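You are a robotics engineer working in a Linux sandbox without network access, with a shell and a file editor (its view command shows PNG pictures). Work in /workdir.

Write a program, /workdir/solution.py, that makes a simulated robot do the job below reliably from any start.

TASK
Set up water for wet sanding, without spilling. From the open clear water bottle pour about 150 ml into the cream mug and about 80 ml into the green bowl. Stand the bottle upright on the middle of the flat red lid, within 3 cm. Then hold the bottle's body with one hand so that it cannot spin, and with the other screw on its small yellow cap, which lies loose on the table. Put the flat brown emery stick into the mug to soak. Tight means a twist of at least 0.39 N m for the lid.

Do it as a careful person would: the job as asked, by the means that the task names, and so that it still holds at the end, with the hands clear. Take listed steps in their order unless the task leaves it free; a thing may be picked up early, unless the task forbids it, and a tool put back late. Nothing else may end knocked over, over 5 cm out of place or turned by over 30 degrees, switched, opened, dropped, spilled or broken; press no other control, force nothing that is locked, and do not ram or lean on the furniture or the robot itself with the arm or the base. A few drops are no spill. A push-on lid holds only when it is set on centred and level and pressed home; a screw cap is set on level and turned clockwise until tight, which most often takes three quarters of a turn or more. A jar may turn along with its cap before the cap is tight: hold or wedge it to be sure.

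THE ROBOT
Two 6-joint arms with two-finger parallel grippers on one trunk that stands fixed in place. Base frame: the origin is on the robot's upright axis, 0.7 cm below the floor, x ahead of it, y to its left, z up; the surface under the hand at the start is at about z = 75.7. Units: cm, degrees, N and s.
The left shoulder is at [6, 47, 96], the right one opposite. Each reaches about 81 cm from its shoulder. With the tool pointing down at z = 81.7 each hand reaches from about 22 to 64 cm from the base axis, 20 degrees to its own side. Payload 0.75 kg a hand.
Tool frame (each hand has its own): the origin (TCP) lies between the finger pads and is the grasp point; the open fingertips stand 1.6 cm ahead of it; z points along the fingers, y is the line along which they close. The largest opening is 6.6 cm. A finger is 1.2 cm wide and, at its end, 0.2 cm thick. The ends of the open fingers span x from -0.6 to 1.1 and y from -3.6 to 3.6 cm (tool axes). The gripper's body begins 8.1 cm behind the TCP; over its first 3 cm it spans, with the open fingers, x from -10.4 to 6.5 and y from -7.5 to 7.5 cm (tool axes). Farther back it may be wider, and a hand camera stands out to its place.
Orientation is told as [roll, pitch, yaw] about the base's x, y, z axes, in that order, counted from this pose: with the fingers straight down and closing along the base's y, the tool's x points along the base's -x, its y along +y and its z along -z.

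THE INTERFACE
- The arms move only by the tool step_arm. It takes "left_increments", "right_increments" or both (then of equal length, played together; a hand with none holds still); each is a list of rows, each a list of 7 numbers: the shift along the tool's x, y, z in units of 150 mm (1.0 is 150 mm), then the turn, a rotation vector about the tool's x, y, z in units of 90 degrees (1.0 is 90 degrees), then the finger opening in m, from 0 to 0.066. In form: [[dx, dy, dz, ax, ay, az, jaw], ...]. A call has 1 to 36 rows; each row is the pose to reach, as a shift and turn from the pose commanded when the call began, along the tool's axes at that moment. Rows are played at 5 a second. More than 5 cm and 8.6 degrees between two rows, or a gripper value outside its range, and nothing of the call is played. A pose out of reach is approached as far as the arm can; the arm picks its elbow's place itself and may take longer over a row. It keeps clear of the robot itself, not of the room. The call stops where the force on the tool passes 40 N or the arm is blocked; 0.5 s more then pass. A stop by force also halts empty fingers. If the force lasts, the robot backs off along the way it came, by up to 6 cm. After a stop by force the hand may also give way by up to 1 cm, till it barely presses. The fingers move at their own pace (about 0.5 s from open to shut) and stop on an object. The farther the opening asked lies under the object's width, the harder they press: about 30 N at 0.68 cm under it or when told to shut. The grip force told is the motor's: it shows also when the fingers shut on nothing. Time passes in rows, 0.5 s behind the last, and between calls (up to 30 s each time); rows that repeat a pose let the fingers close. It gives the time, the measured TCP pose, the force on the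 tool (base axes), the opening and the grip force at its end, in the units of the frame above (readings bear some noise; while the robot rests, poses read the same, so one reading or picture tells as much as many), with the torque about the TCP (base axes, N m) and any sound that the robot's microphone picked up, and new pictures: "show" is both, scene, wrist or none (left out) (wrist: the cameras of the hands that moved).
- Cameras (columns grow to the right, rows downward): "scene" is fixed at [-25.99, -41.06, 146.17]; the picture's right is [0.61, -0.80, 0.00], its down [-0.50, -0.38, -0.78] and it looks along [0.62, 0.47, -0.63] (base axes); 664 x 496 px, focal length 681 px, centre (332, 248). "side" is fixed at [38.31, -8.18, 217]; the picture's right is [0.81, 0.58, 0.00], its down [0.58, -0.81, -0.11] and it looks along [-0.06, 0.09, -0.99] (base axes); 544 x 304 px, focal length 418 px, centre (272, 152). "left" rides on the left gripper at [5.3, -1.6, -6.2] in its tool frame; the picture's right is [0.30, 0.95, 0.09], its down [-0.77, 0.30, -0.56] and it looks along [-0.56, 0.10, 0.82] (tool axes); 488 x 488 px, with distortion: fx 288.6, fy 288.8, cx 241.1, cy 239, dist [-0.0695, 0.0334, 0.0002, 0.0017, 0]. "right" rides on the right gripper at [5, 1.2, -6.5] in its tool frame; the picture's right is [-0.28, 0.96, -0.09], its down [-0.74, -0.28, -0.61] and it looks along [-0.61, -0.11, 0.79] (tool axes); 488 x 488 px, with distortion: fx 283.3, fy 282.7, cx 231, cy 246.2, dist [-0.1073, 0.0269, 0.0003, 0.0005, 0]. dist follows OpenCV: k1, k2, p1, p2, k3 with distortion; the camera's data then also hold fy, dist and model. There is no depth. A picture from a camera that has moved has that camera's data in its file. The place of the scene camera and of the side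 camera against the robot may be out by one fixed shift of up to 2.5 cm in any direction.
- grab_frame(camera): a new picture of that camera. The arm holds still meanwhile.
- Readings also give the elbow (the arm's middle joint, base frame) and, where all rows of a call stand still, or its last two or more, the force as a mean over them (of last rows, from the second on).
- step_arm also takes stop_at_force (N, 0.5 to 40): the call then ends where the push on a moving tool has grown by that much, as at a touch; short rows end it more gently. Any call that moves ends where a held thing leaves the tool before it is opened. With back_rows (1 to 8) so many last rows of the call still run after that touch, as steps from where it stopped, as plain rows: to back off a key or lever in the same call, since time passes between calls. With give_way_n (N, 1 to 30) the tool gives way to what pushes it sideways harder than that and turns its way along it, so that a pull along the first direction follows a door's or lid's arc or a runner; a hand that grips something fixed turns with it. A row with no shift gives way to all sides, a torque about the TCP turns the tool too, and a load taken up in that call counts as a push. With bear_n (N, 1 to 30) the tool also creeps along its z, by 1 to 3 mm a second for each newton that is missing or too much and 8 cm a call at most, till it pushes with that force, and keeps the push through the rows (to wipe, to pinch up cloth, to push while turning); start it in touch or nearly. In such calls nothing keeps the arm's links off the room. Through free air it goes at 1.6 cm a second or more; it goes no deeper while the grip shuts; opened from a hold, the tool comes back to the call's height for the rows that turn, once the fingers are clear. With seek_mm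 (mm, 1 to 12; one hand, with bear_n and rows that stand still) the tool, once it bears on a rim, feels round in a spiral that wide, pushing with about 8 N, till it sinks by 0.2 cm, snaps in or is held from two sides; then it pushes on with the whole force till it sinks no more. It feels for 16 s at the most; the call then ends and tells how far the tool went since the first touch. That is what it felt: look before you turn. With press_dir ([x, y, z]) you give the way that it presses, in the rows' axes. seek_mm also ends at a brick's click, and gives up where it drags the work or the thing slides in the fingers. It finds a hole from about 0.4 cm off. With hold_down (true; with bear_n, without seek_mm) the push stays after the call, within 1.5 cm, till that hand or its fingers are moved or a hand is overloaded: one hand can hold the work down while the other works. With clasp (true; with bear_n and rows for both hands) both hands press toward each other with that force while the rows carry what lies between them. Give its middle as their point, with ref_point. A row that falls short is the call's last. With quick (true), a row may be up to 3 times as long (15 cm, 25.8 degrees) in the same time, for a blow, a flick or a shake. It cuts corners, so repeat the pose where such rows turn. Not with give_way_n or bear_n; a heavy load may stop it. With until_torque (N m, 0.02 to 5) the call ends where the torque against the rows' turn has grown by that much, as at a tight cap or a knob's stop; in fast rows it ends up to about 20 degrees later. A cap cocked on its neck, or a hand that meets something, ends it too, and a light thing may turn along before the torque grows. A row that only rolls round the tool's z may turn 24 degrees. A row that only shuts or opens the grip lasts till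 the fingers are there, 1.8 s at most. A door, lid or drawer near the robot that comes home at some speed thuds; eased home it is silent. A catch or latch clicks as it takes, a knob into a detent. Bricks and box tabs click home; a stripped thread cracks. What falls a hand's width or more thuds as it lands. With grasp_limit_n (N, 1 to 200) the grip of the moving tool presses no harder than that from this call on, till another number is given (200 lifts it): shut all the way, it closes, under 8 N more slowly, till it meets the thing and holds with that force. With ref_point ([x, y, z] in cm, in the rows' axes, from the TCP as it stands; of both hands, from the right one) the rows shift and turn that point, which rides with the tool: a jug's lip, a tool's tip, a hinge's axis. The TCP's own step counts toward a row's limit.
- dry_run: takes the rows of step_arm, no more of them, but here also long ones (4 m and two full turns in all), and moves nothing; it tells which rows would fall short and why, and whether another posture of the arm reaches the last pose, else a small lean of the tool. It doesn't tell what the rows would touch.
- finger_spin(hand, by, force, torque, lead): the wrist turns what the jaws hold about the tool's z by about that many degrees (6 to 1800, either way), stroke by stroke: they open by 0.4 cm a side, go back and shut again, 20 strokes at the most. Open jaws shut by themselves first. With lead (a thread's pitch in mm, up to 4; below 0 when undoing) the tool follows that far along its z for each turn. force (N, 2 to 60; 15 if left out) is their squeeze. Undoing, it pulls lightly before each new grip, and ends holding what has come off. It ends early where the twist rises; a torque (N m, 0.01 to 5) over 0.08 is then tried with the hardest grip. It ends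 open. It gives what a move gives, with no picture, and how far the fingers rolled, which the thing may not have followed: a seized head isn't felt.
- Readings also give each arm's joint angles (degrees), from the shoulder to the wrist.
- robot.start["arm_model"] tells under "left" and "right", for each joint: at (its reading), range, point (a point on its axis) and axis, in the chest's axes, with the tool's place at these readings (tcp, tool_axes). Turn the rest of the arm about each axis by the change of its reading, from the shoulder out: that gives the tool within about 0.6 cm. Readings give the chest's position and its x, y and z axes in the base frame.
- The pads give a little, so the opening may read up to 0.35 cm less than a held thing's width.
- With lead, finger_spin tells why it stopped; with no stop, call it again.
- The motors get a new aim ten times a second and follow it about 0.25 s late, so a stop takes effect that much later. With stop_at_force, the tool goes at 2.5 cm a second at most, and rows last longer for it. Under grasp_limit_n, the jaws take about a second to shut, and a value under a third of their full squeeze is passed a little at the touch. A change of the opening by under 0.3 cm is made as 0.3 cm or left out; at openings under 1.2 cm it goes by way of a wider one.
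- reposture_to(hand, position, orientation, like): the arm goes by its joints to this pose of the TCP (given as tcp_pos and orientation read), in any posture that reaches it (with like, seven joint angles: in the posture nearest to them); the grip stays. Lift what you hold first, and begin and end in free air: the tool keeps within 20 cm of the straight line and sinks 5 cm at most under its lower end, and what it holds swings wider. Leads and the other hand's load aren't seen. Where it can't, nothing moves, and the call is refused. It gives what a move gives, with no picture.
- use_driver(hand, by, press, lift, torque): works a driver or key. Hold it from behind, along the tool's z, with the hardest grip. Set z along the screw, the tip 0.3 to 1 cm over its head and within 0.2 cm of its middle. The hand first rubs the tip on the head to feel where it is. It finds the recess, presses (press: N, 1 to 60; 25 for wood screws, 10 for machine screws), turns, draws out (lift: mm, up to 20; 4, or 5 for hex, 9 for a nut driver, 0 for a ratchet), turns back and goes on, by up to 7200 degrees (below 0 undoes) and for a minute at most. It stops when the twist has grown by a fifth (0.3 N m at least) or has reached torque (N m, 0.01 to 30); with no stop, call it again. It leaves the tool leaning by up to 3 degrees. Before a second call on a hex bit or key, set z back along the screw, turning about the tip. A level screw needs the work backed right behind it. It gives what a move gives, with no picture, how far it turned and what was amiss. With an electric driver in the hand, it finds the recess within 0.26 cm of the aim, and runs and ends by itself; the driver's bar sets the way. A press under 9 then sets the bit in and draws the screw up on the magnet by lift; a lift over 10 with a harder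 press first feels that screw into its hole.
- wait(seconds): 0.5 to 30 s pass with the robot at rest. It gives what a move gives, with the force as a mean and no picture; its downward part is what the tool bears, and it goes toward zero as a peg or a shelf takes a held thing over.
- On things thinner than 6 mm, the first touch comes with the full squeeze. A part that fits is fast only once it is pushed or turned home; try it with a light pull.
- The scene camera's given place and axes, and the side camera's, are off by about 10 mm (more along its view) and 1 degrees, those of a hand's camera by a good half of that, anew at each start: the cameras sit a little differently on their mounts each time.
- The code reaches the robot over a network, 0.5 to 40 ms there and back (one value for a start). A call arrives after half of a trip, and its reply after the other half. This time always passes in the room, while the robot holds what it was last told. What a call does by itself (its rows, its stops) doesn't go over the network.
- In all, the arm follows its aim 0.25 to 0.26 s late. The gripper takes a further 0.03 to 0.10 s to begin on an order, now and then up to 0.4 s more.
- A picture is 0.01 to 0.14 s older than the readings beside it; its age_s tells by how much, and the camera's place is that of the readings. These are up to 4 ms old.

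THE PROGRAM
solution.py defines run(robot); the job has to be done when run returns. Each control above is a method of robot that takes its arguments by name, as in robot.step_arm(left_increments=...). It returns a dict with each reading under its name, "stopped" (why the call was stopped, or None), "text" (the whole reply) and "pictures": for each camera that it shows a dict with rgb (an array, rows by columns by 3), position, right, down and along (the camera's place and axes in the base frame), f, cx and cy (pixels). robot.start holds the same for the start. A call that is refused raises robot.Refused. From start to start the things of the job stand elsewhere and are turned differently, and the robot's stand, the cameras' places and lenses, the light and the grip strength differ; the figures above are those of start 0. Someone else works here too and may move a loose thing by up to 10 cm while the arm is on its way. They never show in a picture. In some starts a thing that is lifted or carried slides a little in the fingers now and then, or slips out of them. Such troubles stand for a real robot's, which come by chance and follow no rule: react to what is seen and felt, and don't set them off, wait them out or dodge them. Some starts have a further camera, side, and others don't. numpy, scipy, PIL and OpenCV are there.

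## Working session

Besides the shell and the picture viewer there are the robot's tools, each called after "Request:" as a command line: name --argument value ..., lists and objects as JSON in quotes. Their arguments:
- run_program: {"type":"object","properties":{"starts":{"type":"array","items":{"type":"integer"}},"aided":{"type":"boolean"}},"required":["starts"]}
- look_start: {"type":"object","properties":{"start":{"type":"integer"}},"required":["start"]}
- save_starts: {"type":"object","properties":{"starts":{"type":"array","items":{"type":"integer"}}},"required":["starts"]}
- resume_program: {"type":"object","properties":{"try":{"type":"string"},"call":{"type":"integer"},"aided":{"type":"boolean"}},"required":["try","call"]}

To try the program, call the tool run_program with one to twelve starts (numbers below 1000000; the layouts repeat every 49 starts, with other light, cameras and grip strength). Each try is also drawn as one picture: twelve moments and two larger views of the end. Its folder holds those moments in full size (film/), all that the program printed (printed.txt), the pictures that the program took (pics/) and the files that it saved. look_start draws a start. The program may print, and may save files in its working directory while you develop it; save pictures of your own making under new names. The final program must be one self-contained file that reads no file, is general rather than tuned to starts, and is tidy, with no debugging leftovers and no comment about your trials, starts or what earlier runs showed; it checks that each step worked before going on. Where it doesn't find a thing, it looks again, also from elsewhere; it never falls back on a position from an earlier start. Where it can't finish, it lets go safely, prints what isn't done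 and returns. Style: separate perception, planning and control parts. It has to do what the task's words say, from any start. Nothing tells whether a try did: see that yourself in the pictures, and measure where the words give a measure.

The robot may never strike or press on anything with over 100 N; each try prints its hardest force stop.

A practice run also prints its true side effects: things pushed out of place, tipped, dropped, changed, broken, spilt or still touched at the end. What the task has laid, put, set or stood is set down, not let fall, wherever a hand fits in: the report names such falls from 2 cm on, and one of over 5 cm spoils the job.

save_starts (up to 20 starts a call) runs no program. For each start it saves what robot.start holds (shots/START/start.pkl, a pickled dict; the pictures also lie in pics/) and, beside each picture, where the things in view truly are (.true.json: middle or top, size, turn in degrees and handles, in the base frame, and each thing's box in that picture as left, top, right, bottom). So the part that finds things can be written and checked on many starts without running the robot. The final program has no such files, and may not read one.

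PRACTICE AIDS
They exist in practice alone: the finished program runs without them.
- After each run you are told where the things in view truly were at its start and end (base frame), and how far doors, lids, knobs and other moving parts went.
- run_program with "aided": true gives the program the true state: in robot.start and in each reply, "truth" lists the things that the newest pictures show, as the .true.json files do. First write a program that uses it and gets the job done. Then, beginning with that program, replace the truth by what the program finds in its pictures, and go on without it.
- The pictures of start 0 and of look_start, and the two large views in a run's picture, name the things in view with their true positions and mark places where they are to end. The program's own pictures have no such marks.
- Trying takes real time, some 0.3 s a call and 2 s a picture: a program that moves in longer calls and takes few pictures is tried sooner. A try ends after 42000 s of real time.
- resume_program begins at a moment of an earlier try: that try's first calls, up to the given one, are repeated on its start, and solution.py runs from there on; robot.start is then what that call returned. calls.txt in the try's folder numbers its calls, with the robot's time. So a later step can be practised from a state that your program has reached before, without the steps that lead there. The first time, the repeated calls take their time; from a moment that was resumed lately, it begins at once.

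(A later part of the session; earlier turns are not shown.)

```bash
cd /workdir && mkdir -p dev tmp && cat > dev/common.py <<'EOF'
import pickle, json, glob, numpy as np, cv2
def load(s):
    st=pickle.load(open(f'/workdir/shots/{s}/start.pkl','rb'))
    tr={}
    other={}
    for f in glob.glob(f'/workdir/shots/{s}/pics/*.true.json'):
        for t in json.load(open(f))['things']:
            n=t['name']
            if n=='lid': n='cap' if t['size'][0]<6 else 'lid'
            n={'water bottle':'bottle','emery stick':'stick'}.get(n,n)
            if n in('cap','lid','bottle','stick','mug','bowl'): tr[n]=t
            else: other[(n,tuple(t['centre']))]=t
    return st,tr,list(other.values())
def sheet(ims,cols,path,scale=1):
    h=max(i.shape[0] for i in ims); w=max(i.shape[1] for i in ims)
    rows=(len(ims)+cols-1)//cols
    S=np.zeros((rows*h,cols*w,3),np.uint8)
    for k,i in enumerate(ims):
        if i.ndim==2: i=np.dstack([i]*3)
        S[k//cols*h:k//cols*h+i.shape[0],k%cols*w:k%cols*w+i.shape[1]]=i
    if scale!=1: S=cv2.resize(S,None,fx=scale,fy=scale,interpolation=cv2.INTER_AREA if scale<1 else cv2.INTER_CUBIC)
    cv2.imwrite(path,S[:,:,::-1])
EOF
cat > dev/t1.py <<'EOF'
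from common import *
for s in range(60):
    st,tr,o=load(s)
    print(s,'side' in st['pictures'],' | '.join(f"{n} {tr[n]['centre']} {tr[n]['size']} {tr[n]['yaw']:.0f} t{tr[n]['tilt']}" if n in tr else n+' --' for n in ('bottle','mug','bowl','lid','cap','stick')))
EOF
cd dev && python3 t1.py
```

```text
0 True bottle [39.0, -1.1, 86.4] [6.4, 6.4, 21.3] -104 t0 | mug [36.8, 25.7, 80.5] [11.6, 7.8, 9.5] 101 t0 | bowl [43.7, -20.9, 78.0] [12.4, 12.4, 4.5] 14 t0 | lid [25.9, -11.2, 77.6] [17.0, 9.8, 1.7] 84 t0 | cap [28.0, 0.2, 76.4] [3.2, 3.2, 1.3] 97 t0 | stick [28.9, -26.6, 76.2] [16.0, 1.8, 1.0] -163 t0
1 True bottle [40.0, 5.5, 84.9] [6.4, 6.4, 21.3] -105 t0 | mug [23.7, 19.5, 79.0] [11.6, 7.8, 9.5] 159 t0 | bowl [45.5, -18.0, 76.5] [12.4, 12.4, 4.5] 23 t0 | lid [27.9, -5.9, 76.1] [17.0, 9.8, 1.7] 97 t0 | cap [27.6, 6.4, 74.9] [3.2, 3.2, 1.3] 84 t0 | stick [27.9, -26.4, 74.7] [16.0, 1.8, 1.0] 9 t0
2 True bottle [41.4, -6.9, 85.9] [6.4, 6.4, 21.3] -98 t0 | mug [44.8, 19.9, 80.0] [11.6, 7.8, 9.5] -76 t0 | bowl [51.8, -24.5, 77.5] [12.4, 12.4, 4.5] -71 t0 | lid [30.3, -6.6, 77.1] [17.0, 9.8, 1.7] 92 t0 | cap [30.8, 5.6, 75.9] [3.2, 3.2, 1.3] 55 t0 | stick [32.2, -22.9, 75.7] [16.0, 1.8, 1.0] -138 t0
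3 True bottle [39.6, -4.2, 86.3] [6.4, 6.4, 21.3] 47 t0 | mug [37.6, 9.5, 80.4] [11.6, 7.8, 9.5] -134 t0 | bowl [48.0, -19.3, 77.9] [12.4, 12.4, 4.5] -89 t0 | lid [27.2, -5.7, 77.5] [17.0, 9.8, 1.7] 93 t0 | cap [27.1, 6.7, 76.3] [3.2, 3.2, 1.3] 119 t0 | stick [31.0, -22.7, 76.2] [16.0, 1.8, 1.0] -5 t0
4 True bottle [42.3, 2.0, 86.3] [6.4, 6.4, 21.3] -45 t0 | mug [33.8, 29.3, 80.4] [11.6, 7.8, 9.5] -116 t0 | bowl [50.4, -13.6, 77.9] [12.4, 12.4, 4.5] -102 t0 | lid [30.6, -2.0, 77.5] [17.0, 9.8, 1.7] 103 t0 | cap [31.3, 9.8, 76.3] [3.2, 3.2, 1.3] 129 t0 | stick [36.5, -20.4, 76.2] [16.0, 1.8, 1.0] -57 t0
5 True bottle [49.6, -5.5, 86.1] [6.4, 6.4, 21.3] 141 t0 | mug [46.9, 23.9, 80.2] [11.6, 7.8, 9.5] 145 t0 | bowl [56.5, -20.4, 77.7] [12.4, 12.4, 4.5] -97 t0 | lid [38.2, -10.7, 77.3] [17.0, 9.8, 1.7] 97 t0 | cap [38.3, 0.3, 76.1] [3.2, 3.2, 1.3] 102 t0 | stick [30.5, -21.4, 75.9] [16.0, 1.8, 1.0] 95 t0
6 True bottle [44.8, 0.8, 86.2] [6.4, 6.4, 21.3] -146 t0 | mug [33.3, 19.8, 80.3] [11.6, 7.8, 9.5] -156 t0 | bowl [49.2, -15.4, 77.8] [12.4, 12.4, 4.5] 179 t0 | lid [28.8, -9.2, 77.4] [17.0, 9.8, 1.7] 89 t0 | cap [30.7, 2.4, 76.2] [3.2, 3.2, 1.3] 40 t0 | stick [27.1, -26.9, 76.1] [16.0, 1.8, 1.0] 154 t0
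7 True bottle [40.7, 9.5, 85.8] [6.4, 6.4, 21.3] 50 t0 | mug [40.1, 22.4, 79.9] [11.6, 7.8, 9.5] 138 t0 | bowl [45.8, -8.3, 77.4] [12.4, 12.4, 4.5] 100 t0 | lid [28.4, -1.8, 77.0] [17.0, 9.8, 1.7] 95 t0 | cap [29.1, 9.7, 75.8] [3.2, 3.2, 1.3] 142 t0 | stick [31.8, -19.2, 75.6] [16.0, 1.8, 1.0] 134 t0
8 True bottle [44.0, 11.4, 85.7] [6.4, 6.4, 21.3] 74 t0 | mug [32.1, 23.1, 79.8] [11.6, 7.8, 9.5] -50 t0 | bowl [51.3, -17.8, 77.3] [12.4, 12.4, 4.5] -88 t0 | lid [30.5, -4.2, 76.9] [17.0, 9.8, 1.7] 84 t0 | cap [32.8, 6.6, 75.7] [3.2, 3.2, 1.3] 59 t0 | stick [33.6, -20.9, 75.5] [16.0, 1.8, 1.0] 80 t0
9 True bottle [41.3, 6.3, 86.1] [6.4, 6.4, 21.3] 127 t0 | mug [36.7, 27.2, 80.2] [11.6, 7.8, 9.5] 78 t0 | bowl [43.4, -15.2, 77.7] [12.4, 12.4, 4.5] 79 t0 | lid [27.5, -1.8, 77.3] [17.0, 9.8, 1.7] 88 t0 | cap [29.2, 9.2, 76.1] [3.2, 3.2, 1.3] 82 t0 | stick [33.7, -20.1, 75.9] [16.0, 1.8, 1.0] -97 t0
10 True bottle [54.2, 37.5, 86.6] [6.4, 6.4, 21.3] -57 t0 | mug [52.3, 49.2, 80.7] [11.6, 7.8, 9.5] -139 t0 | bowl [63.8, 11.3, 78.2] [12.4, 12.4, 4.5] 103 t0 | lid [44.2, 20.9, 77.8] [17.0, 9.8, 1.7] 90 t0 | cap [44.4, 33.1, 76.6] [3.2, 3.2, 1.3] 79 t0 | stick [43.6, 2.5, 76.5] [16.0, 1.8, 1.0] 83 t0
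11 True bottle [43.4, 8.3, 85.6] [6.4, 6.4, 21.3] 96 t0 | mug [30.7, 21.0, 79.7] [11.6, 7.8, 9.5] -100 t0 | bowl [48.6, -7.1, 77.2] [12.4, 12.4, 4.5] -100 t0 | lid [31.1, -0.6, 76.8] [17.0, 9.8, 1.7] 95 t0 | cap [30.7, 11.0, 75.6] [3.2, 3.2, 1.3] 56 t0 | stick [37.1, -19.2, 75.5] [16.0, 1.8, 1.0] 15 t0
12 True bottle [64.4, -58.0, 86.6] [6.4, 6.4, 21.3] -139 t0 | mug [64.5, -48.1, 80.7] [11.6, 7.8, 9.5] 136 t0 | bowl [57.7, -74.8, 78.2] [12.4, 12.4, 4.5] -146 t0 | lid [48.4, -57.4, 77.8] [17.0, 9.8, 1.7] 46 t0 | cap -- | stick [44.1, -77.1, 76.4] [16.0, 1.8, 1.0] 51 t0
13 True bottle [42.8, 3.6, 84.7] [6.4, 6.4, 21.3] -6 t0 | mug [44.3, 22.1, 78.8] [11.6, 7.8, 9.5] -172 t0 | bowl [64.5, -9.5, 76.3] [12.4, 12.4, 4.5] 88 t0 | lid [30.1, -3.1, 75.9] [17.0, 9.8, 1.7] 88 t0 | cap [31.2, 8.5, 74.7] [3.2, 3.2, 1.3] 116 t0 | stick [27.7, -18.4, 74.5] [16.0, 1.8, 1.0] 161 t0
14 True bottle [37.3, 8.5, 86.0] [6.4, 6.4, 21.3] 86 t0 | mug [32.0, 24.4, 80.1] [11.6, 7.8, 9.5] 86 t0 | bowl [46.7, -3.3, 77.6] [12.4, 12.4, 4.5] 97 t0 | lid [27.7, 1.1, 77.2] [17.0, 9.8, 1.7] 97 t0 | cap [28.0, 13.1, 76.0] [3.2, 3.2, 1.3] 146 t0 | stick [28.6, -16.0, 75.9] [16.0, 1.8, 1.0] 52 t0
15 True bottle [42.8, 1.5, 86.3] [6.4, 6.4, 21.3] 13 t0 | mug [33.8, 16.6, 80.4] [11.6, 7.8, 9.5] 26 t0 | bowl [62.3, -11.3, 77.9] [12.4, 12.4, 4.5] 85 t0 | lid [28.8, -3.6, 77.5] [17.0, 9.8, 1.7] 91 t0 | cap [30.7, 7.8, 76.3] [3.2, 3.2, 1.3] 70 t0 | stick [32.9, -18.9, 76.1] [16.0, 1.8, 1.0] -16 t0
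16 True bottle [48.7, 6.6, 86.3] [6.4, 6.4, 21.3] 28 t0 | mug [47.7, 18.6, 80.4] [11.6, 7.8, 9.5] -103 t0 | bowl [49.5, -7.0, 77.9] [12.4, 12.4, 4.5] 68 t0 | lid [33.0, 1.4, 77.5] [17.0, 9.8, 1.7] 86 t0 | cap [34.6, 12.6, 76.3] [3.2, 3.2, 1.3] 72 t0 | stick [31.0, -12.4, 76.1] [16.0, 1.8, 1.0] -20 t0
17 True bottle [47.9, 8.9, 85.7] [6.4, 6.4, 21.3] -11 t0 | mug [43.0, 30.5, 79.8] [11.6, 7.8, 9.5] 22 t0 | bowl [51.2, -8.1, 77.3] [12.4, 12.4, 4.5] 102 t0 | lid [31.8, 0.1, 76.9] [17.0, 9.8, 1.7] 93 t0 | cap [32.3, 12.1, 75.7] [3.2, 3.2, 1.3] 114 t0 | stick [30.1, -17.2, 75.6] [16.0, 1.8, 1.0] -154 t0
18 True bottle [45.0, 6.3, 86.0] [6.4, 6.4, 21.3] -132 t0 | mug [28.6, 26.4, 80.1] [11.6, 7.8, 9.5] -174 t0 | bowl [48.1, -9.5, 77.6] [12.4, 12.4, 4.5] 78 t0 | lid [29.8, -1.8, 77.2] [17.0, 9.8, 1.7] 81 t0 | cap [31.8, 10.3, 76.0] [3.2, 3.2, 1.3] 33 t0 | stick [37.2, -19.2, 75.9] [16.0, 1.8, 1.0] 75 t0
19 True bottle [60.0, 28.5, 86.6] [6.4, 6.4, 21.3] -120 t0 | mug [51.2, 39.3, 80.7] [11.6, 7.8, 9.5] -33 t0 | bowl [63.2, 10.4, 78.2] [12.4, 12.4, 4.5] 168 t0 | lid [45.5, 16.3, 77.8] [17.0, 9.8, 1.7] 93 t0 | cap [46.7, 28.2, 76.6] [3.2, 3.2, 1.3] 126 t0 | stick [38.7, -0.8, 76.4] [16.0, 1.8, 1.0] -105 t0
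20 True bottle [39.2, 8.8, 86.4] [6.4, 6.4, 21.3] -47 t0 | mug [35.3, 22.6, 80.5] [11.6, 7.8, 9.5] -83 t0 | bowl [41.7, -14.1, 78.0] [12.4, 12.4, 4.5] 86 t0 | lid [24.9, -5.8, 77.6] [17.0, 9.8, 1.7] 93 t0 | cap [25.3, 7.2, 76.4] [3.2, 3.2, 1.3] 47 t0 | stick [27.4, -22.5, 76.3] [16.0, 1.8, 1.0] -13 t0
21 True bottle [42.7, -0.7, 86.1] [6.4, 6.4, 21.3] -4 t0 | mug [44.6, 32.8, 80.2] [11.6, 7.8, 9.5] 136 t0 | bowl [49.0, -11.2, 77.7] [12.4, 12.4, 4.5] -93 t0 | lid [31.6, -1.1, 77.3] [17.0, 9.8, 1.7] 89 t0 | cap [33.1, 10.6, 76.1] [3.2, 3.2, 1.3] 82 t0 | stick [31.6, -20.7, 76.0] [16.0, 1.8, 1.0] 61 t0
22 True bottle [43.5, 8.1, 85.2] [6.4, 6.4, 21.3] 35 t0 | mug [24.5, 24.9, 79.3] [11.6, 7.8, 9.5] -60 t0 | bowl [56.8, 2.8, 76.8] [12.4, 12.4, 4.5] 145 t0 | lid [37.5, -2.1, 76.4] [17.0, 9.8, 1.7] 129 t0 | cap [31.8, 7.3, 75.2] [3.2, 3.2, 1.3] 151 t0 | stick [47.2, -15.4, 75.0] [16.0, 1.8, 1.0] -113 t0
23 True bottle [43.8, -3.4, 86.0] [6.4, 6.4, 21.3] -44 t0 | mug [37.3, 8.5, 80.1] [11.6, 7.8, 9.5] 54 t0 | bowl [60.6, -15.7, 77.6] [12.4, 12.4, 4.5] 83 t0 | lid [27.3, -6.5, 77.2] [17.0, 9.8, 1.7] 91 t0 | cap [28.7, 4.9, 76.0] [3.2, 3.2, 1.3] 99 t0 | stick [35.7, -22.5, 75.9] [16.0, 1.8, 1.0] -98 t0
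24 True bottle [41.7, 13.2, 84.8] [6.4, 6.4, 21.3] 76 t0 | mug [29.5, 31.0, 78.9] [11.6, 7.8, 9.5] 16 t0 | bowl [45.0, -13.6, 76.4] [12.4, 12.4, 4.5] 81 t0 | lid [27.9, -3.6, 76.0] [17.0, 9.8, 1.7] 94 t0 | cap [28.9, 7.9, 74.8] [3.2, 3.2, 1.3] 113 t0 | stick [32.7, -22.3, 74.7] [16.0, 1.8, 1.0] 4 t0
25 True bottle [38.9, 0.5, 86.0] [6.4, 6.4, 21.3] -154 t0 | mug [42.8, 29.6, 80.1] [11.6, 7.8, 9.5] 67 t0 | bowl [42.7, -12.0, 77.6] [12.4, 12.4, 4.5] -110 t0 | lid [25.1, -5.8, 77.2] [17.0, 9.8, 1.7] 87 t0 | cap [26.5, 6.3, 76.0] [3.2, 3.2, 1.3] 144 t0 | stick [26.0, -22.5, 75.8] [16.0, 1.8, 1.0] 128 t0
26 True bottle [38.2, 2.9, 84.7] [6.4, 6.4, 21.3] -21 t0 | mug [35.5, 28.7, 78.8] [11.6, 7.8, 9.5] 65 t0 | bowl [45.3, -13.9, 76.3] [12.4, 12.4, 4.5] 90 t0 | lid [27.4, -6.5, 75.9] [17.0, 9.8, 1.7] 88 t0 | cap [29.5, 4.8, 74.7] [3.2, 3.2, 1.3] 137 t0 | stick [33.8, -24.6, 74.5] [16.0, 1.8, 1.0] 3 t0
27 True bottle [47.4, 6.5, 85.1] [6.4, 6.4, 21.3] 72 t0 | mug [36.7, 16.7, 79.2] [11.6, 7.8, 9.5] 147 t0 | bowl [56.7, -0.3, 76.7] [12.4, 12.4, 4.5] 116 t0 | lid [38.2, -7.8, 76.3] [17.0, 9.8, 1.7] 131 t0 | cap [31.1, 2.2, 75.1] [3.2, 3.2, 1.3] 162 t0 | stick [49.4, -20.1, 75.0] [16.0, 1.8, 1.0] 9 t0
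28 True bottle [43.6, -6.3, 86.0] [6.4, 6.4, 21.3] -15 t0 | mug [34.6, 18.3, 80.1] [11.6, 7.8, 9.5] -111 t0 | bowl [47.6, -19.8, 77.6] [12.4, 12.4, 4.5] 71 t0 | lid [29.6, -11.7, 77.2] [17.0, 9.8, 1.7] 83 t0 | cap [32.4, -0.1, 76.0] [3.2, 3.2, 1.3] 132 t0 | stick [26.5, -26.2, 75.8] [16.0, 1.8, 1.0] 137 t0
29 True bottle [39.5, 4.5, 85.9] [6.4, 6.4, 21.3] -180 t0 | mug [35.1, 17.1, 80.0] [11.6, 7.8, 9.5] 105 t0 | bowl [44.5, -11.6, 77.5] [12.4, 12.4, 4.5] 74 t0 | lid [28.2, -5.2, 77.1] [17.0, 9.8, 1.7] 76 t0 | cap [28.3, 6.9, 75.9] [3.2, 3.2, 1.3] 76 t0 | stick [29.2, -25.5, 75.8] [16.0, 1.8, 1.0] 173 t0
30 True bottle [41.7, -3.8, 86.3] [6.4, 6.4, 21.3] 152 t0 | mug [42.0, 8.9, 80.4] [11.6, 7.8, 9.5] -12 t0 | bowl [61.3, -16.5, 77.9] [12.4, 12.4, 4.5] 85 t0 | lid [27.4, -8.3, 77.5] [17.0, 9.8, 1.7] 83 t0 | cap [30.2, 3.1, 76.3] [3.2, 3.2, 1.3] 116 t0 | stick [29.2, -26.7, 76.1] [16.0, 1.8, 1.0] -26 t0
31 True bottle [47.0, -2.5, 85.6] [6.4, 6.4, 21.3] -132 t0 | mug [31.6, 20.1, 79.7] [11.6, 7.8, 9.5] 167 t0 | bowl [47.9, -15.0, 77.2] [12.4, 12.4, 4.5] 65 t0 | lid [32.0, -4.9, 76.8] [17.0, 9.8, 1.7] 75 t0 | cap [33.5, 6.3, 75.6] [3.2, 3.2, 1.3] 118 t0 | stick [30.5, -21.9, 75.5] [16.0, 1.8, 1.0] -33 t0
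32 True bottle [42.2, 9.8, 85.7] [6.4, 6.4, 21.3] -173 t0 | mug [40.1, 28.4, 79.8] [11.6, 7.8, 9.5] 98 t0 | bowl [59.9, -9.1, 77.3] [12.4, 12.4, 4.5] 87 t0 | lid [25.6, -1.9, 76.9] [17.0, 9.8, 1.7] 84 t0 | cap [26.9, 9.7, 75.7] [3.2, 3.2, 1.3] 83 t0 | stick [32.9, -16.8, 75.5] [16.0, 1.8, 1.0] -89 t0
33 True bottle [39.9, -1.5, 84.7] [6.4, 6.4, 21.3] -74 t0 | mug [39.4, 12.4, 78.8] [11.6, 7.8, 9.5] -38 t0 | bowl [46.7, -12.5, 76.3] [12.4, 12.4, 4.5] 108 t0 | lid [28.4, -6.8, 75.8] [17.0, 9.8, 1.7] 85 t0 | cap [29.5, 5.4, 74.7] [3.2, 3.2, 1.3] 108 t0 | stick [28.3, -23.9, 74.5] [16.0, 1.8, 1.0] 51 t0
34 True bottle [42.0, 1.8, 86.2] [6.4, 6.4, 21.3] -92 t0 | mug [41.9, 12.1, 80.3] [11.6, 7.8, 9.5] -172 t0 | bowl [48.8, -13.6, 77.8] [12.4, 12.4, 4.5] 106 t0 | lid [32.3, -7.2, 77.4] [17.0, 9.8, 1.7] 92 t0 | cap [33.1, 5.0, 76.2] [3.2, 3.2, 1.3] 31 t0 | stick [29.6, -24.1, 76.1] [16.0, 1.8, 1.0] -152 t0
35 True bottle [42.4, 7.7, 85.3] [6.4, 6.4, 21.3] 142 t0 | mug [35.0, 21.3, 79.4] [11.6, 7.8, 9.5] -126 t0 | bowl [46.7, -15.1, 76.9] [12.4, 12.4, 4.5] 81 t0 | lid [27.9, -8.5, 76.5] [17.0, 9.8, 1.7] 90 t0 | cap [28.4, 3.4, 75.3] [3.2, 3.2, 1.3] 111 t0 | stick [36.5, -26.1, 75.2] [16.0, 1.8, 1.0] 153 t0
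36 True bottle [40.1, 6.5, 85.6] [6.4, 6.4, 21.3] 13 t0 | mug [39.8, 17.2, 79.7] [11.6, 7.8, 9.5] 119 t0 | bowl [47.2, -10.6, 77.2] [12.4, 12.4, 4.5] 79 t0 | lid [29.5, -2.5, 76.8] [17.0, 9.8, 1.7] 90 t0 | cap [29.9, 9.0, 75.6] [3.2, 3.2, 1.3] 77 t0 | stick [30.8, -19.0, 75.5] [16.0, 1.8, 1.0] 152 t0
37 True bottle [41.1, -5.1, 85.6] [6.4, 6.4, 21.3] -92 t0 | mug [31.0, 17.1, 79.7] [11.6, 7.8, 9.5] 9 t0 | bowl [43.8, -17.6, 77.2] [12.4, 12.4, 4.5] 72 t0 | lid [26.1, -7.8, 76.8] [17.0, 9.8, 1.7] 98 t0 | cap [25.8, 4.4, 75.6] [3.2, 3.2, 1.3] 97 t0 | stick [32.8, -25.8, 75.4] [16.0, 1.8, 1.0] 95 t0
38 True bottle [50.1, 28.0, 86.5] [6.4, 6.4, 21.3] -165 t0 | mug [53.3, 42.9, 80.6] [11.6, 7.8, 9.5] -113 t0 | bowl [57.7, 13.0, 78.1] [12.4, 12.4, 4.5] 171 t0 | lid [37.4, 23.3, 77.7] [17.0, 9.8, 1.7] 87 t0 | cap [39.5, 34.1, 76.5] [3.2, 3.2, 1.3] 40 t0 | stick [45.8, 2.5, 76.4] [16.0, 1.8, 1.0] -3 t0
39 True bottle [40.8, 4.4, 85.7] [6.4, 6.4, 21.3] 162 t0 | mug [35.4, 24.0, 79.8] [11.6, 7.8, 9.5] -37 t0 | bowl [51.4, -10.2, 77.3] [12.4, 12.4, 4.5] 94 t0 | lid [30.5, -3.0, 76.9] [17.0, 9.8, 1.7] 91 t0 | cap [31.2, 9.0, 75.7] [3.2, 3.2, 1.3] 67 t0 | stick [33.0, -21.5, 75.6] [16.0, 1.8, 1.0] 62 t0
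40 True bottle [39.3, 2.8, 86.1] [6.4, 6.4, 21.3] -5 t0 | mug [35.6, 16.8, 80.2] [11.6, 7.8, 9.5] -56 t0 | bowl [45.0, -23.0, 77.7] [12.4, 12.4, 4.5] 95 t0 | lid [25.8, -9.2, 77.3] [17.0, 9.8, 1.7] 81 t0 | cap [28.4, 2.1, 76.1] [3.2, 3.2, 1.3] 59 t0 | stick [28.5, -26.3, 75.9] [16.0, 1.8, 1.0] -129 t0
41 True bottle [42.8, 9.2, 86.0] [6.4, 6.4, 21.3] 59 t0 | mug [39.3, 31.4, 80.1] [11.6, 7.8, 9.5] -25 t0 | bowl [45.8, -10.0, 77.6] [12.4, 12.4, 4.5] -122 t0 | lid [28.2, -2.7, 77.1] [17.0, 9.8, 1.7] 89 t0 | cap [30.0, 10.3, 76.0] [3.2, 3.2, 1.3] 107 t0 | stick [29.4, -19.7, 75.8] [16.0, 1.8, 1.0] -125 t0
42 True bottle [45.9, 5.6, 84.7] [6.4, 6.4, 21.3] 135 t0 | mug [28.5, 18.2, 78.8] [11.6, 7.8, 9.5] -140 t0 | bowl [50.6, -13.5, 76.3] [12.4, 12.4, 4.5] 105 t0 | lid [31.3, -4.7, 75.9] [17.0, 9.8, 1.7] 84 t0 | cap [32.8, 6.5, 74.7] [3.2, 3.2, 1.3] 120 t0 | stick [40.8, -16.9, 74.5] [16.0, 1.8, 1.0] 104 t0
43 True bottle [41.2, -4.8, 85.5] [6.4, 6.4, 21.3] 166 t0 | mug [45.9, 21.8, 79.6] [11.6, 7.8, 9.5] 105 t0 | bowl [48.5, -19.7, 77.1] [12.4, 12.4, 4.5] 175 t0 | lid [29.7, -8.0, 76.7] [17.0, 9.8, 1.7] 88 t0 | cap [31.3, 3.2, 75.5] [3.2, 3.2, 1.3] 66 t0 | stick [31.4, -29.0, 75.3] [16.0, 1.8, 1.0] 11 t0
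44 True bottle [39.1, 7.7, 85.9] [6.4, 6.4, 21.3] -13 t0 | mug [38.8, 20.6, 80.0] [11.6, 7.8, 9.5] -73 t0 | bowl [47.1, -15.8, 77.5] [12.4, 12.4, 4.5] 106 t0 | lid [30.6, -8.4, 77.0] [17.0, 9.8, 1.7] 93 t0 | cap [31.3, 4.2, 75.9] [3.2, 3.2, 1.3] 103 t0 | stick [32.2, -23.5, 75.7] [16.0, 1.8, 1.0] 46 t0
45 True bottle [40.3, 13.9, 84.8] [6.4, 6.4, 21.3] 126 t0 | mug [25.9, 19.5, 78.9] [11.6, 7.8, 9.5] 22 t0 | bowl [49.4, -14.5, 76.4] [12.4, 12.4, 4.5] 18 t0 | lid [27.8, -4.6, 76.0] [17.0, 9.8, 1.7] 96 t0 | cap [27.2, 7.2, 74.8] [3.2, 3.2, 1.3] 132 t0 | stick [31.6, -16.4, 74.7] [16.0, 1.8, 1.0] -165 t0
46 True bottle [40.5, 2.3, 85.2] [6.4, 6.4, 21.3] -46 t0 | mug [35.6, 26.4, 79.3] [11.6, 7.8, 9.5] -135 t0 | bowl [43.4, -20.7, 76.8] [12.4, 12.4, 4.5] -139 t0 | lid [28.4, -3.0, 76.4] [17.0, 9.8, 1.7] 87 t0 | cap [31.4, 8.1, 75.2] [3.2, 3.2, 1.3] 90 t0 | stick [25.4, -19.2, 75.0] [16.0, 1.8, 1.0] 37 t0
47 True bottle [40.4, 4.5, 85.1] [6.4, 6.4, 21.3] -6 t0 | mug [41.1, 26.5, 79.2] [11.6, 7.8, 9.5] -110 t0 | bowl [45.5, -8.4, 76.7] [12.4, 12.4, 4.5] -63 t0 | lid [29.4, -4.8, 76.3] [17.0, 9.8, 1.7] 93 t0 | cap [30.0, 7.5, 75.1] [3.2, 3.2, 1.3] 116 t0 | stick [35.4, -24.9, 74.9] [16.0, 1.8, 1.0] -163 t0
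48 True bottle [43.8, -3.2, 86.0] [6.4, 6.4, 21.3] 120 t0 | mug [43.5, 15.9, 80.1] [11.6, 7.8, 9.5] -8 t0 | bowl [46.3, -17.5, 77.6] [12.4, 12.4, 4.5] 96 t0 | lid [29.6, -8.6, 77.1] [17.0, 9.8, 1.7] 92 t0 | cap [30.0, 3.4, 76.0] [3.2, 3.2, 1.3] 85 t0 | stick [31.9, -24.8, 75.8] [16.0, 1.8, 1.0] -148 t0
49 True bottle [39.0, -1.1, 86.4] [6.4, 6.4, 21.3] -104 t0 | mug [36.8, 25.7, 80.5] [11.6, 7.8, 9.5] 101 t0 | bowl [43.7, -20.9, 78.0] [12.4, 12.4, 4.5] 14 t0 | lid [25.9, -11.2, 77.6] [17.0, 9.8, 1.7] 84 t0 | cap [28.0, 0.2, 76.4] [3.2, 3.2, 1.3] 97 t0 | stick [28.9, -26.6, 76.2] [16.0, 1.8, 1.0] -163 t0
50 True bottle [40.0, 5.5, 84.9] [6.4, 6.4, 21.3] -105 t0 | mug [23.7, 19.5, 79.0] [11.6, 7.8, 9.5] 159 t0 | bowl [45.5, -18.0, 76.5] [12.4, 12.4, 4.5] 23 t0 | lid [27.9, -5.9, 76.1] [17.0, 9.8, 1.7] 97 t0 | cap [27.6, 6.4, 74.9] [3.2, 3.2, 1.3] 84 t0 | stick [27.9, -26.4, 74.7] [16.0, 1.8, 1.0] 9 t0
51 True bottle [41.4, -6.9, 85.9] [6.4, 6.4, 21.3] -98 t0 | mug [44.8, 19.9, 80.0] [11.6, 7.8, 9.5] -76 t0 | bowl [51.8, -24.5, 77.5] [12.4, 12.4, 4.5] -71 t0 | lid [30.3, -6.6, 77.1] [17.0, 9.8, 1.7] 92 t0 | cap [30.8, 5.6, 75.9] [3.2, 3.2, 1.3] 55 t0 | stick [32.2, -22.9, 75.7] [16.0, 1.8, 1.0] -138 t0
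52 True bottle [39.6, -4.2, 86.3] [6.4, 6.4, 21.3] 47 t0 | mug [37.6, 9.5, 80.4] [11.6, 7.8, 9.5] -134 t0 | bowl [48.0, -19.3, 77.9] [12.4, 12.4, 4.5] -89 t0 | lid [27.2, -5.7, 77.5] [17.0, 9.8, 1.7] 93 t0 | cap [27.1, 6.7, 76.3] [3.2, 3.2, 1.3] 119 t0 | stick [31.0, -22.7, 76.2] [16.0, 1.8, 1.0] -5 t0
53 True bottle [42.3, 2.0, 86.3] [6.4, 6.4, 21.3] -45 t0 | mug [33.8, 29.4, 80.4] [11.6, 7.8, 9.5] -116 t0 | bowl [50.4, -13.5, 77.9] [12.4, 12.4, 4.5] -101 t0 | lid [30.6, -2.0, 77.5] [17.0, 9.8, 1.7] 103 t0 | cap [31.3, 9.8, 76.3] [3.2, 3.2, 1.3] 129 t0 | stick [36.5, -20.4, 76.2] [16.0, 1.8, 1.0] -57 t0
54 True bottle [49.6, -5.5, 86.1] [6.4, 6.4, 21.3] 141 t0 | mug [46.9, 24.0, 80.2] [11.6, 7.8, 9.5] 145 t0 | bowl [56.5, -20.4, 77.7] [12.4, 12.4, 4.5] -97 t0 | lid [38.2, -10.7, 77.3] [17.0, 9.8, 1.7] 97 t0 | cap [38.3, 0.3, 76.1] [3.2, 3.2, 1.3] 102 t0 | stick [30.5, -21.4, 75.9] [16.0, 1.8, 1.0] 95 t0
55 True bottle [44.8, 0.8, 86.2] [6.4, 6.4, 21.3] -146 t0 | mug [33.2, 19.8, 80.3] [11.6, 7.8, 9.5] -156 t0 | bowl [49.2, -15.3, 77.8] [12.4, 12.4, 4.5] 179 t0 | lid [28.8, -9.2, 77.4] [17.0, 9.8, 1.7] 89 t0 | cap [30.7, 2.4, 76.2] [3.2, 3.2, 1.3] 40 t0 | stick [27.1, -26.9, 76.1] [16.0, 1.8, 1.0] 154 t0
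56 True bottle [40.7, 9.5, 85.8] [6.4, 6.4, 21.3] 50 t0 | mug [40.1, 22.4, 79.9] [11.6, 7.8, 9.5] 138 t0 | bowl [45.8, -8.3, 77.4] [12.4, 12.4, 4.5] 100 t0 | lid [28.4, -1.8, 77.0] [17.0, 9.8, 1.7] 95 t0 | cap [29.1, 9.7, 75.8] [3.2, 3.2, 1.3] 142 t0 | stick [31.8, -19.2, 75.6] [16.0, 1.8, 1.0] 134 t0
57 True bottle [44.0, 11.4, 85.7] [6.4, 6.4, 21.3] 74 t0 | mug [32.1, 23.1, 79.8] [11.6, 7.8, 9.5] -50 t0 | bowl [51.3, -17.8, 77.3] [12.4, 12.4, 4.5] -88 t0 | lid [30.5, -4.2, 76.9] [17.0, 9.8, 1.7] 84 t0 | cap [32.8, 6.6, 75.7] [3.2, 3.2, 1.3] 59 t0 | stick [33.6, -20.9, 75.5] [16.0, 1.8, 1.0] 80 t0
58 True bottle [41.3, 6.3, 86.1] [6.4, 6.4, 21.3] 127 t0 | mug [36.7, 27.3, 80.2] [11.6, 7.8, 9.5] 78 t0 | bowl [43.4, -15.1, 77.7] [12.4, 12.4, 4.5] 79 t0 | lid [27.5, -1.8, 77.3] [17.0, 9.8, 1.7] 88 t0 | cap [29.2, 9.2, 76.1] [3.2, 3.2, 1.3] 82 t0 | stick [33.7, -20.0, 75.9] [16.0, 1.8, 1.0] -97 t0
59 True bottle [54.2, 37.5, 86.6] [6.4, 6.4, 21.3] -57 t0 | mug [52.3, 49.2, 80.7] [11.6, 7.8, 9.5] -139 t0 | bowl [63.8, 11.3, 78.2] [12.4, 12.4, 4.5] 103 t0 | lid [44.2, 20.9, 77.8] [17.0, 9.8, 1.7] 90 t0 | cap [44.4, 33.1, 76.6] [3.2, 3.2, 1.3] 79 t0 | stick [43.6, 2.5, 76.5] [16.0, 1.8, 1.0] 83 t0
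```

```bash
cd /workdir/dev && cat > t2.py <<'EOF'
from common import *
for s in range(49):
    st,tr,o=load(s)
    print(s,st['left_tcp_pos'],st['left_orientation'],st['right_tcp_pos'],st['right_orientation'],st['chest position'],st['chest axes'][0],st['pictures']['scene']['position'],st['pictures']['scene']['f'],st['pictures']['side']['position'],st['pictures']['left']['f'], tr['bottle']['foot_top_z'])
ims=[]
for s in (10,12,19,22,27,38):
    st,tr,o=load(s)
    ims.append(st['pictures']['scene']['rgb'])
sheet(ims,3,'../tmp/a.png')
ims=[]
for s in (10,12,19,22,27,38):
    st,tr,o=load(s)
    ims.append(st['pictures']['side']['rgb'])
sheet(ims,3,'../tmp/b.png')
EOF
python3 t2.py
```

```text
0 [26.74, 11.34, 107.61] [0.6, 0.4, 0.0] [27.15, -10.09, 107.61] [-0.6, 0.3, 0.0] [-0.01, 0.02, 96.0] [1.0, 0.0002, 0.0] [-25.99 -41.06 146.17] 681.4 [ 38.31  -8.18 217.  ] 288.6 [75.7, 97.0]
1 [26.19, 12.61, 110.99] [0.6, 0.4, 0.0] [27.04, -10.49, 106.05] [-0.7, 0.3, 0.0] [-0.0, -0.01, 96.0] [1.0, -0.0003, 0.0] [-20.23  50.62 139.58] 681.4 [ 40.97 -25.53 174.57] 256.3 [74.2, 95.5]
2 [27.91, 8.05, 109.87] [0.7, 0.4, 0.0] [29.85, -18.99, 113.69] [-0.5, 0.6, 0.1] [0.01, 0.0, 96.02] [1.0, 0.0, 0.0] [ 32.83 -78.1  138.75] 576.9 [-32.4  -51.38 124.18] 283.1 [75.2, 96.5]
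3 [27.27, 10.0, 107.62] [0.6, 0.3, -0.1] [30.61, -17.78, 107.56] [-0.5, 0.6, 0.0] [-0.0, 0.01, 95.99] [1.0, -0.0003, 0.0] [ 75.69 -43.86 149.71] 504.5 [ 37.67 -12.09 212.44] 303.5 [75.7, 97.0]
4 [31.31, 16.62, 107.48] [0.7, 0.5, -0.1] [27.99, -7.72, 107.46] [-0.7, 0.4, -0.1] [-0.01, -0.0, 96.02] [1.0, -0.0004, 0.0] [ 44.04 -52.78 157.44] 471.9 [ 61.39  -6.89 211.94] 260.8 [75.7, 97.0]
5 [27.64, 8.96, 109.82] [0.7, 0.4, 0.0] [27.2, -10.19, 111.53] [-0.7, 0.3, -0.1] [-0.0, 0.0, 96.03] [1.0, -0.0003, 0.0] [ 69.71 -37.83 165.72] 466.1 [ 52.16  -3.17 216.22] 259.5 [75.4, 96.7]
6 [27.32, 9.94, 107.45] [0.6, 0.4, -0.1] [26.19, -12.49, 107.43] [-0.6, 0.3, 0.0] [-0.01, -0.01, 96.0] [1.0, 0.0, 0.0] [ 19.51  63.47 137.91] 569.5 [ 43.8    3.53 210.61] 304.3 [75.6, 96.9]
7 [31.44, 16.28, 107.08] [0.5, 0.4, 0.0] [27.57, -9.05, 106.92] [-0.7, 0.4, 0.1] [-0.0, 0.0, 95.99] [1.0, 0.0, 0.0] [ 88.9   67.28 221.27] 681.4 [ 56.71   6.35 170.01] 286.1 [75.2, 96.5]
8 [37.43, 25.16, 107.0] [0.5, 0.5, 0.0] [27.77, -8.39, 106.81] [-0.6, 0.5, 0.1] [0.0, -0.01, 95.99] [1.0, 0.0, 0.0] [  4.28  41.54 163.45] 584.6 [ 41.87   8.76 214.4 ] 290.9 [75.1, 96.4]
9 [29.06, 20.38, 110.97] [0.6, 0.5, 0.1] [27.87, -8.06, 107.22] [-0.8, 0.4, 0.1] [-0.01, 0.01, 96.01] [1.0, 0.0, 0.0] [ 63.19 -28.18 163.56] 490.1 [ 36.59  15.86 212.95] 271.7 [75.4, 96.7]
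10 [28.07, 35.03, 117.5] [0.3, 0.4, -0.1] [39.55, -46.93, 103.61] [0.1, 0.5, -0.1] [-0.01, -0.01, 96.0] [1.0, 0.0, 0.0] [ 47.85 -71.23 155.26] 681.4 [ 45.93  39.14 223.69] 310.8 [76.0, 97.3]
11 [30.63, 17.85, 112.04] [0.5, 0.4, 0.0] [28.04, -7.67, 109.29] [-0.5, 0.3, 0.1] [0.0, -0.0, 96.0] [1.0, 0.0, 0.0] [ 93.29 -17.64 138.78] 526.8 [ 4.4520e+01 -1.3000e-01  2.0965e+02] 289.3 [75.0, 96.3]
12 [39.52, 47.06, 103.61] [0.0, 0.6, -0.1] [28.33, -42.92, 119.87] [-0.2, 0.2, 0.2] [-0.0, -0.01, 95.99] [1.0, 0.0002, 0.0] [ 85.73 110.64 222.21] 681.4 [ 63.45 -61.65 202.06] 317.3 [76.0, 97.3]
13 [26.72, 11.49, 108.97] [0.7, 0.4, 0.0] [32.88, -13.19, 105.88] [-0.6, 0.4, 0.0] [-0.0, 0.0, 96.0] [1.0, 0.0, 0.0] [ 73.31 -28.39 161.17] 523.4 [ 39.67  25.65 175.32] 249.9 [74.0, 95.3]
14 [29.07, 20.39, 111.45] [0.4, 0.3, -0.1] [28.77, -3.58, 107.14] [-0.7, 0.3, 0.1] [-0.02, -0.01, 95.99] [1.0, 0.0, 0.0] [-15.79  36.9  151.26] 681.4 [ 39.97   8.1  173.57] 247.0 [75.4, 96.7]
15 [26.16, 12.66, 107.49] [0.6, 0.3, 0.0] [31.73, -15.8, 107.54] [-0.5, 0.4, 0.0] [0.01, 0.01, 96.0] [1.0, 0.0, 0.0] [ 64.04  45.64 149.97] 681.4 [ 39.25  -3.05 174.35] 290.7 [75.6, 96.9]
16 [35.33, 22.43, 107.55] [0.5, 0.6, -0.1] [28.57, -5.01, 109.93] [-0.8, 0.4, 0.0] [-0.02, 0.01, 96.01] [1.0, -0.0003, 0.0] [ 69.77  44.24 155.04] 681.4 [ 73.03  -3.55 203.89] 251.9 [75.6, 96.9]
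17 [28.62, 20.98, 114.91] [0.5, 0.3, 0.0] [28.38, -5.95, 106.86] [-0.6, 0.5, 0.1] [0.0, 0.01, 96.02] [1.0, 0.0, 0.0] [ 67.91  54.76 153.15] 663.7 [ 49.82   0.4  176.58] 260.6 [75.1, 96.4]
18 [30.26, 18.54, 107.26] [0.5, 0.4, 0.1] [27.42, -9.57, 109.37] [-0.7, 0.3, 0.1] [0.01, -0.0, 96.0] [1.0, -0.0002, 0.0] [ 38.    99.91 157.61] 681.4 [ 49.04   5.94 211.42] 287.0 [75.4, 96.7]
19 [36.35, 36.85, 107.91] [0.2, 0.5, 0.0] [39.56, -46.94, 103.57] [0.0, 0.6, -0.1] [0.0, -0.01, 96.01] [1.0, 0.0, 0.0] [ 39.88  76.89 143.89] 518.0 [ 54.65  23.99 185.29] 249.4 [75.9, 97.2]
20 [38.43, 26.74, 107.76] [0.4, 0.5, 0.0] [27.9, -8.01, 107.6] [-0.7, 0.4, 0.1] [0.0, -0.0, 95.99] [1.0, 0.0004, 0.0] [  55.26 -108.93  201.24] 681.4 [ 31.72  11.17 212.49] 261.9 [75.8, 97.1]
21 [26.51, 11.87, 107.4] [0.7, 0.4, -0.1] [27.46, -9.63, 107.3] [-0.6, 0.3, 0.1] [-0.0, -0.0, 96.0] [1.0, -0.0003, 0.0] [102.66  18.11 138.62] 673.7 [ 44.88  -1.87 179.58] 265.5 [75.5, 96.8]
22 [36.05, 21.27, 106.43] [0.4, 0.5, -0.1] [28.75, -3.77, 106.26] [-0.7, 0.4, 0.1] [-0.0, 0.01, 96.01] [1.0, 0.0, 0.0] [114.05 -29.37 171.91] 669.5 [ 62.3   40.86 205.67] 251.0 [74.5, 95.8]
23 [28.4, 6.2, 107.14] [0.7, 0.4, -0.1] [30.82, -17.46, 107.36] [-0.5, 0.4, 0.0] [-0.0, -0.02, 96.0] [1.0, -0.0005, 0.0] [-25.55 -47.51 140.03] 667.6 [ 47.48  -3.75 176.73] 262.6 [75.4, 96.7]
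24 [39.16, 33.57, 108.96] [0.2, 0.5, 0.0] [28.47, -5.67, 105.91] [-0.8, 0.3, -0.1] [-0.01, 0.01, 96.01] [1.0, 0.0, 0.0] [ 69.65 -44.61 146.61] 479.1 [ 54.62  12.75 174.93] 260.0 [74.2, 95.5]
25 [26.78, 11.22, 107.17] [0.7, 0.3, -0.1] [27.09, -10.36, 110.73] [-0.7, 0.3, 0.0] [-0.0, -0.01, 95.98] [1.0, 0.0, 0.0] [ 70.33  22.38 165.  ] 619.8 [ 31.03  79.98 128.13] 295.8 [75.3, 96.6]
26 [35.65, 21.97, 105.98] [0.5, 0.4, -0.1] [27.3, -9.92, 105.84] [-0.7, 0.4, 0.0] [-0.02, 0.01, 96.0] [1.0, 0.0, 0.0] [ 61.85 -53.92 143.07] 500.0 [ 58.91  15.23 209.53] 276.9 [74.0, 95.3]
27 [26.02, 12.81, 109.46] [0.6, 0.2, -0.1] [27.71, -8.84, 109.38] [-0.6, 0.4, 0.0] [0.03, 0.01, 95.99] [1.0, -0.0004, 0.0] [ 81.61  21.24 156.8 ] 642.5 [ 57.18 -20.72 206.07] 260.7 [74.5, 95.8]
28 [28.05, 7.63, 107.11] [0.8, 0.3, 0.0] [31.54, -16.15, 110.12] [-0.6, 0.5, 0.1] [-0.0, 0.01, 95.98] [1.0, -0.0002, 0.0] [ 54.13 -66.88 140.66] 508.1 [ 47.35  -5.01 176.35] 315.1 [75.3, 96.6]
29 [30.79, 17.67, 111.62] [0.5, 0.4, 0.0] [27.55, -9.13, 107.13] [-0.6, 0.3, -0.1] [-0.01, -0.01, 95.99] [1.0, 0.0, 0.0] [ 73.49 -19.41 157.37] 519.5 [ 50.38   7.24 207.55] 262.3 [75.3, 96.6]
30 [26.9, 10.88, 111.71] [0.6, 0.5, 0.0] [34.76, -23.31, 107.47] [-0.6, 0.6, 0.1] [-0.01, 0.01, 96.01] [1.0, 0.0, 0.0] [ 53.97 -59.29 146.38] 532.0 [ 45.22  -3.85 207.03] 273.2 [75.6, 96.9]
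31 [31.42, 16.47, 106.84] [0.6, 0.5, 0.0] [31.14, -16.93, 109.04] [-0.5, 0.5, 0.0] [-0.02, -0.0, 96.01] [1.0, 0.0, 0.0] [ 64.93 -35.48 160.67] 466.1 [ 27.91  73.13 124.76] 265.7 [75.0, 96.3]
32 [28.05, 21.72, 113.64] [0.5, 0.3, 0.1] [28.82, -3.82, 106.77] [-0.8, 0.3, -0.1] [-0.0, 0.0, 96.01] [1.0, -0.0004, 0.0] [ 80.05  -6.84 157.28] 574.9 [ 48.34  15.89 210.98] 286.0 [75.0, 96.3]
33 [32.82, 13.41, 105.86] [0.7, 0.5, 0.0] [26.02, -12.93, 108.99] [-0.7, 0.4, 0.1] [0.02, 0.01, 96.01] [1.0, 0.0, 0.0] [ 18.16 -70.53 134.84] 528.2 [ 55.79 -14.9  167.73] 291.8 [74.0, 95.3]
34 [27.46, 9.5, 110.97] [0.6, 0.3, 0.0] [30.64, -17.8, 107.49] [-0.5, 0.5, 0.0] [0.0, 0.0, 96.0] [1.0, 0.0, 0.0] [ 65.57 -53.11 147.41] 538.9 [-12.22  52.76 114.46] 266.3 [75.6, 96.9]
35 [31.68, 15.89, 106.57] [0.6, 0.4, -0.1] [26.54, -11.61, 106.61] [-0.5, 0.5, 0.1] [-0.01, -0.01, 96.01] [1.0, 0.0, 0.0] [ 81.74 -23.02 155.67] 514.7 [ 49.88   3.77 212.44] 278.5 [74.7, 96.0]
36 [25.96, 13.0, 109.39] [0.6, 0.3, 0.0] [28.23, -6.71, 106.8] [-0.7, 0.3, 0.0] [0.02, 0.0, 96.01] [1.0, -0.0001, 0.0] [ 72.39 -15.69 160.64] 526.4 [ 51.06  14.25 207.58] 272.0 [75.0, 96.3]
37 [28.09, 7.32, 106.7] [0.7, 0.4, 0.0] [31.17, -16.76, 106.77] [-0.6, 0.6, 0.1] [-0.01, 0.0, 96.0] [1.0, 0.0, 0.0] [ 53.65 -51.37 155.65] 485.4 [-27.05 -56.26 125.18] 290.0 [74.9, 96.2]
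38 [37.87, 42.44, 111.04] [0.1, 0.7, -0.1] [39.5, -46.92, 103.62] [0.1, 0.6, 0.2] [0.01, 0.01, 96.01] [1.0, 0.0, 0.0] [ 97.96   8.27 170.4 ] 480.4 [ 59.17  21.53 223.28] 267.0 [75.9, 97.2]
39 [31.27, 16.72, 109.03] [0.6, 0.5, -0.1] [27.44, -9.46, 106.83] [-0.7, 0.4, 0.1] [-0.0, 0.0, 96.01] [1.0, 0.0, 0.0] [ 98.62 -38.25 181.9 ] 681.4 [ 44.43   2.19 211.45] 246.5 [75.1, 96.4]
40 [27.36, 9.74, 109.85] [0.6, 0.3, 0.0] [26.7, -11.46, 107.28] [-0.7, 0.4, 0.0] [0.01, -0.01, 96.01] [1.0, 0.0, 0.0] [ 93.51 -27.64 140.08] 540.8 [ 32.04   4.8  214.19] 315.5 [75.4, 96.7]
41 [30.81, 17.51, 107.17] [0.6, 0.5, -0.1] [28.68, -4.37, 107.14] [-0.6, 0.4, 0.1] [0.0, -0.01, 96.01] [1.0, -0.0004, 0.0] [ 97.63 -12.4  190.98] 681.4 [ 44.2   15.92 177.5 ] 288.0 [75.3, 96.6]
42 [30.86, 17.42, 105.97] [0.5, 0.2, 0.0] [32.94, -13.14, 105.83] [-0.7, 0.4, 0.0] [-0.0, 0.01, 96.0] [1.0, -0.0004, 0.0] [ 91.32 -34.45 137.34] 508.3 [ 49.94   5.98 174.6 ] 339.9 [74.0, 95.3]
43 [26.81, 11.09, 106.61] [0.8, 0.4, -0.1] [26.7, -11.4, 106.66] [-0.6, 0.5, 0.0] [0.0, -0.02, 96.01] [1.0, 0.0, 0.0] [ 76.14  40.17 150.38] 615.1 [ 47.47  -8.18 176.74] 284.0 [74.8, 96.1]
44 [31.33, 16.54, 107.06] [0.6, 0.5, -0.1] [26.98, -10.76, 107.04] [-0.6, 0.3, 0.2] [0.0, 0.01, 95.98] [1.0, 0.0001, 0.0] [ 56.67 -38.76 162.79] 484.9 [ 47.95   6.47 210.73] 264.5 [75.2, 96.5]
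45 [31.6, 16.05, 110.2] [0.5, 0.4, 0.0] [28.1, -7.07, 106.0] [-0.6, 0.3, 0.0] [-0.0, 0.01, 95.98] [1.0, 0.0001, 0.0] [ 70.88 -53.35 142.44] 504.5 [ 56.94  -2.05 174.4 ] 312.7 [74.2, 95.5]
46 [35.18, 22.61, 106.42] [0.5, 0.5, -0.1] [27.34, -9.74, 106.32] [-0.7, 0.4, 0.1] [0.01, 0.01, 96.0] [1.0, -0.0001, 0.0] [ 28.67 -72.77 190.69] 681.4 [ 52.48  -2.37 179.15] 244.2 [74.5, 95.8]
47 [30.81, 17.54, 106.36] [0.6, 0.4, -0.1] [27.6, -9.1, 106.26] [-0.7, 0.3, 0.0] [-0.02, 0.01, 95.99] [1.0, -0.0005, 0.0] [ 64.17  37.08 163.07] 672.5 [ 51.36   1.87 212.31] 263.2 [74.4, 95.7]
48 [28.28, 6.69, 107.15] [0.6, 0.3, 0.0] [30.82, -17.44, 107.17] [-0.6, 0.4, 0.1] [-0.01, -0.01, 96.01] [1.0, 0.0, 0.0] [107.76 -44.04 168.7 ] 681.4 [5.0120e+01 1.0000e-01 1.7306e+02] 309.1 [75.3, 96.6]
```

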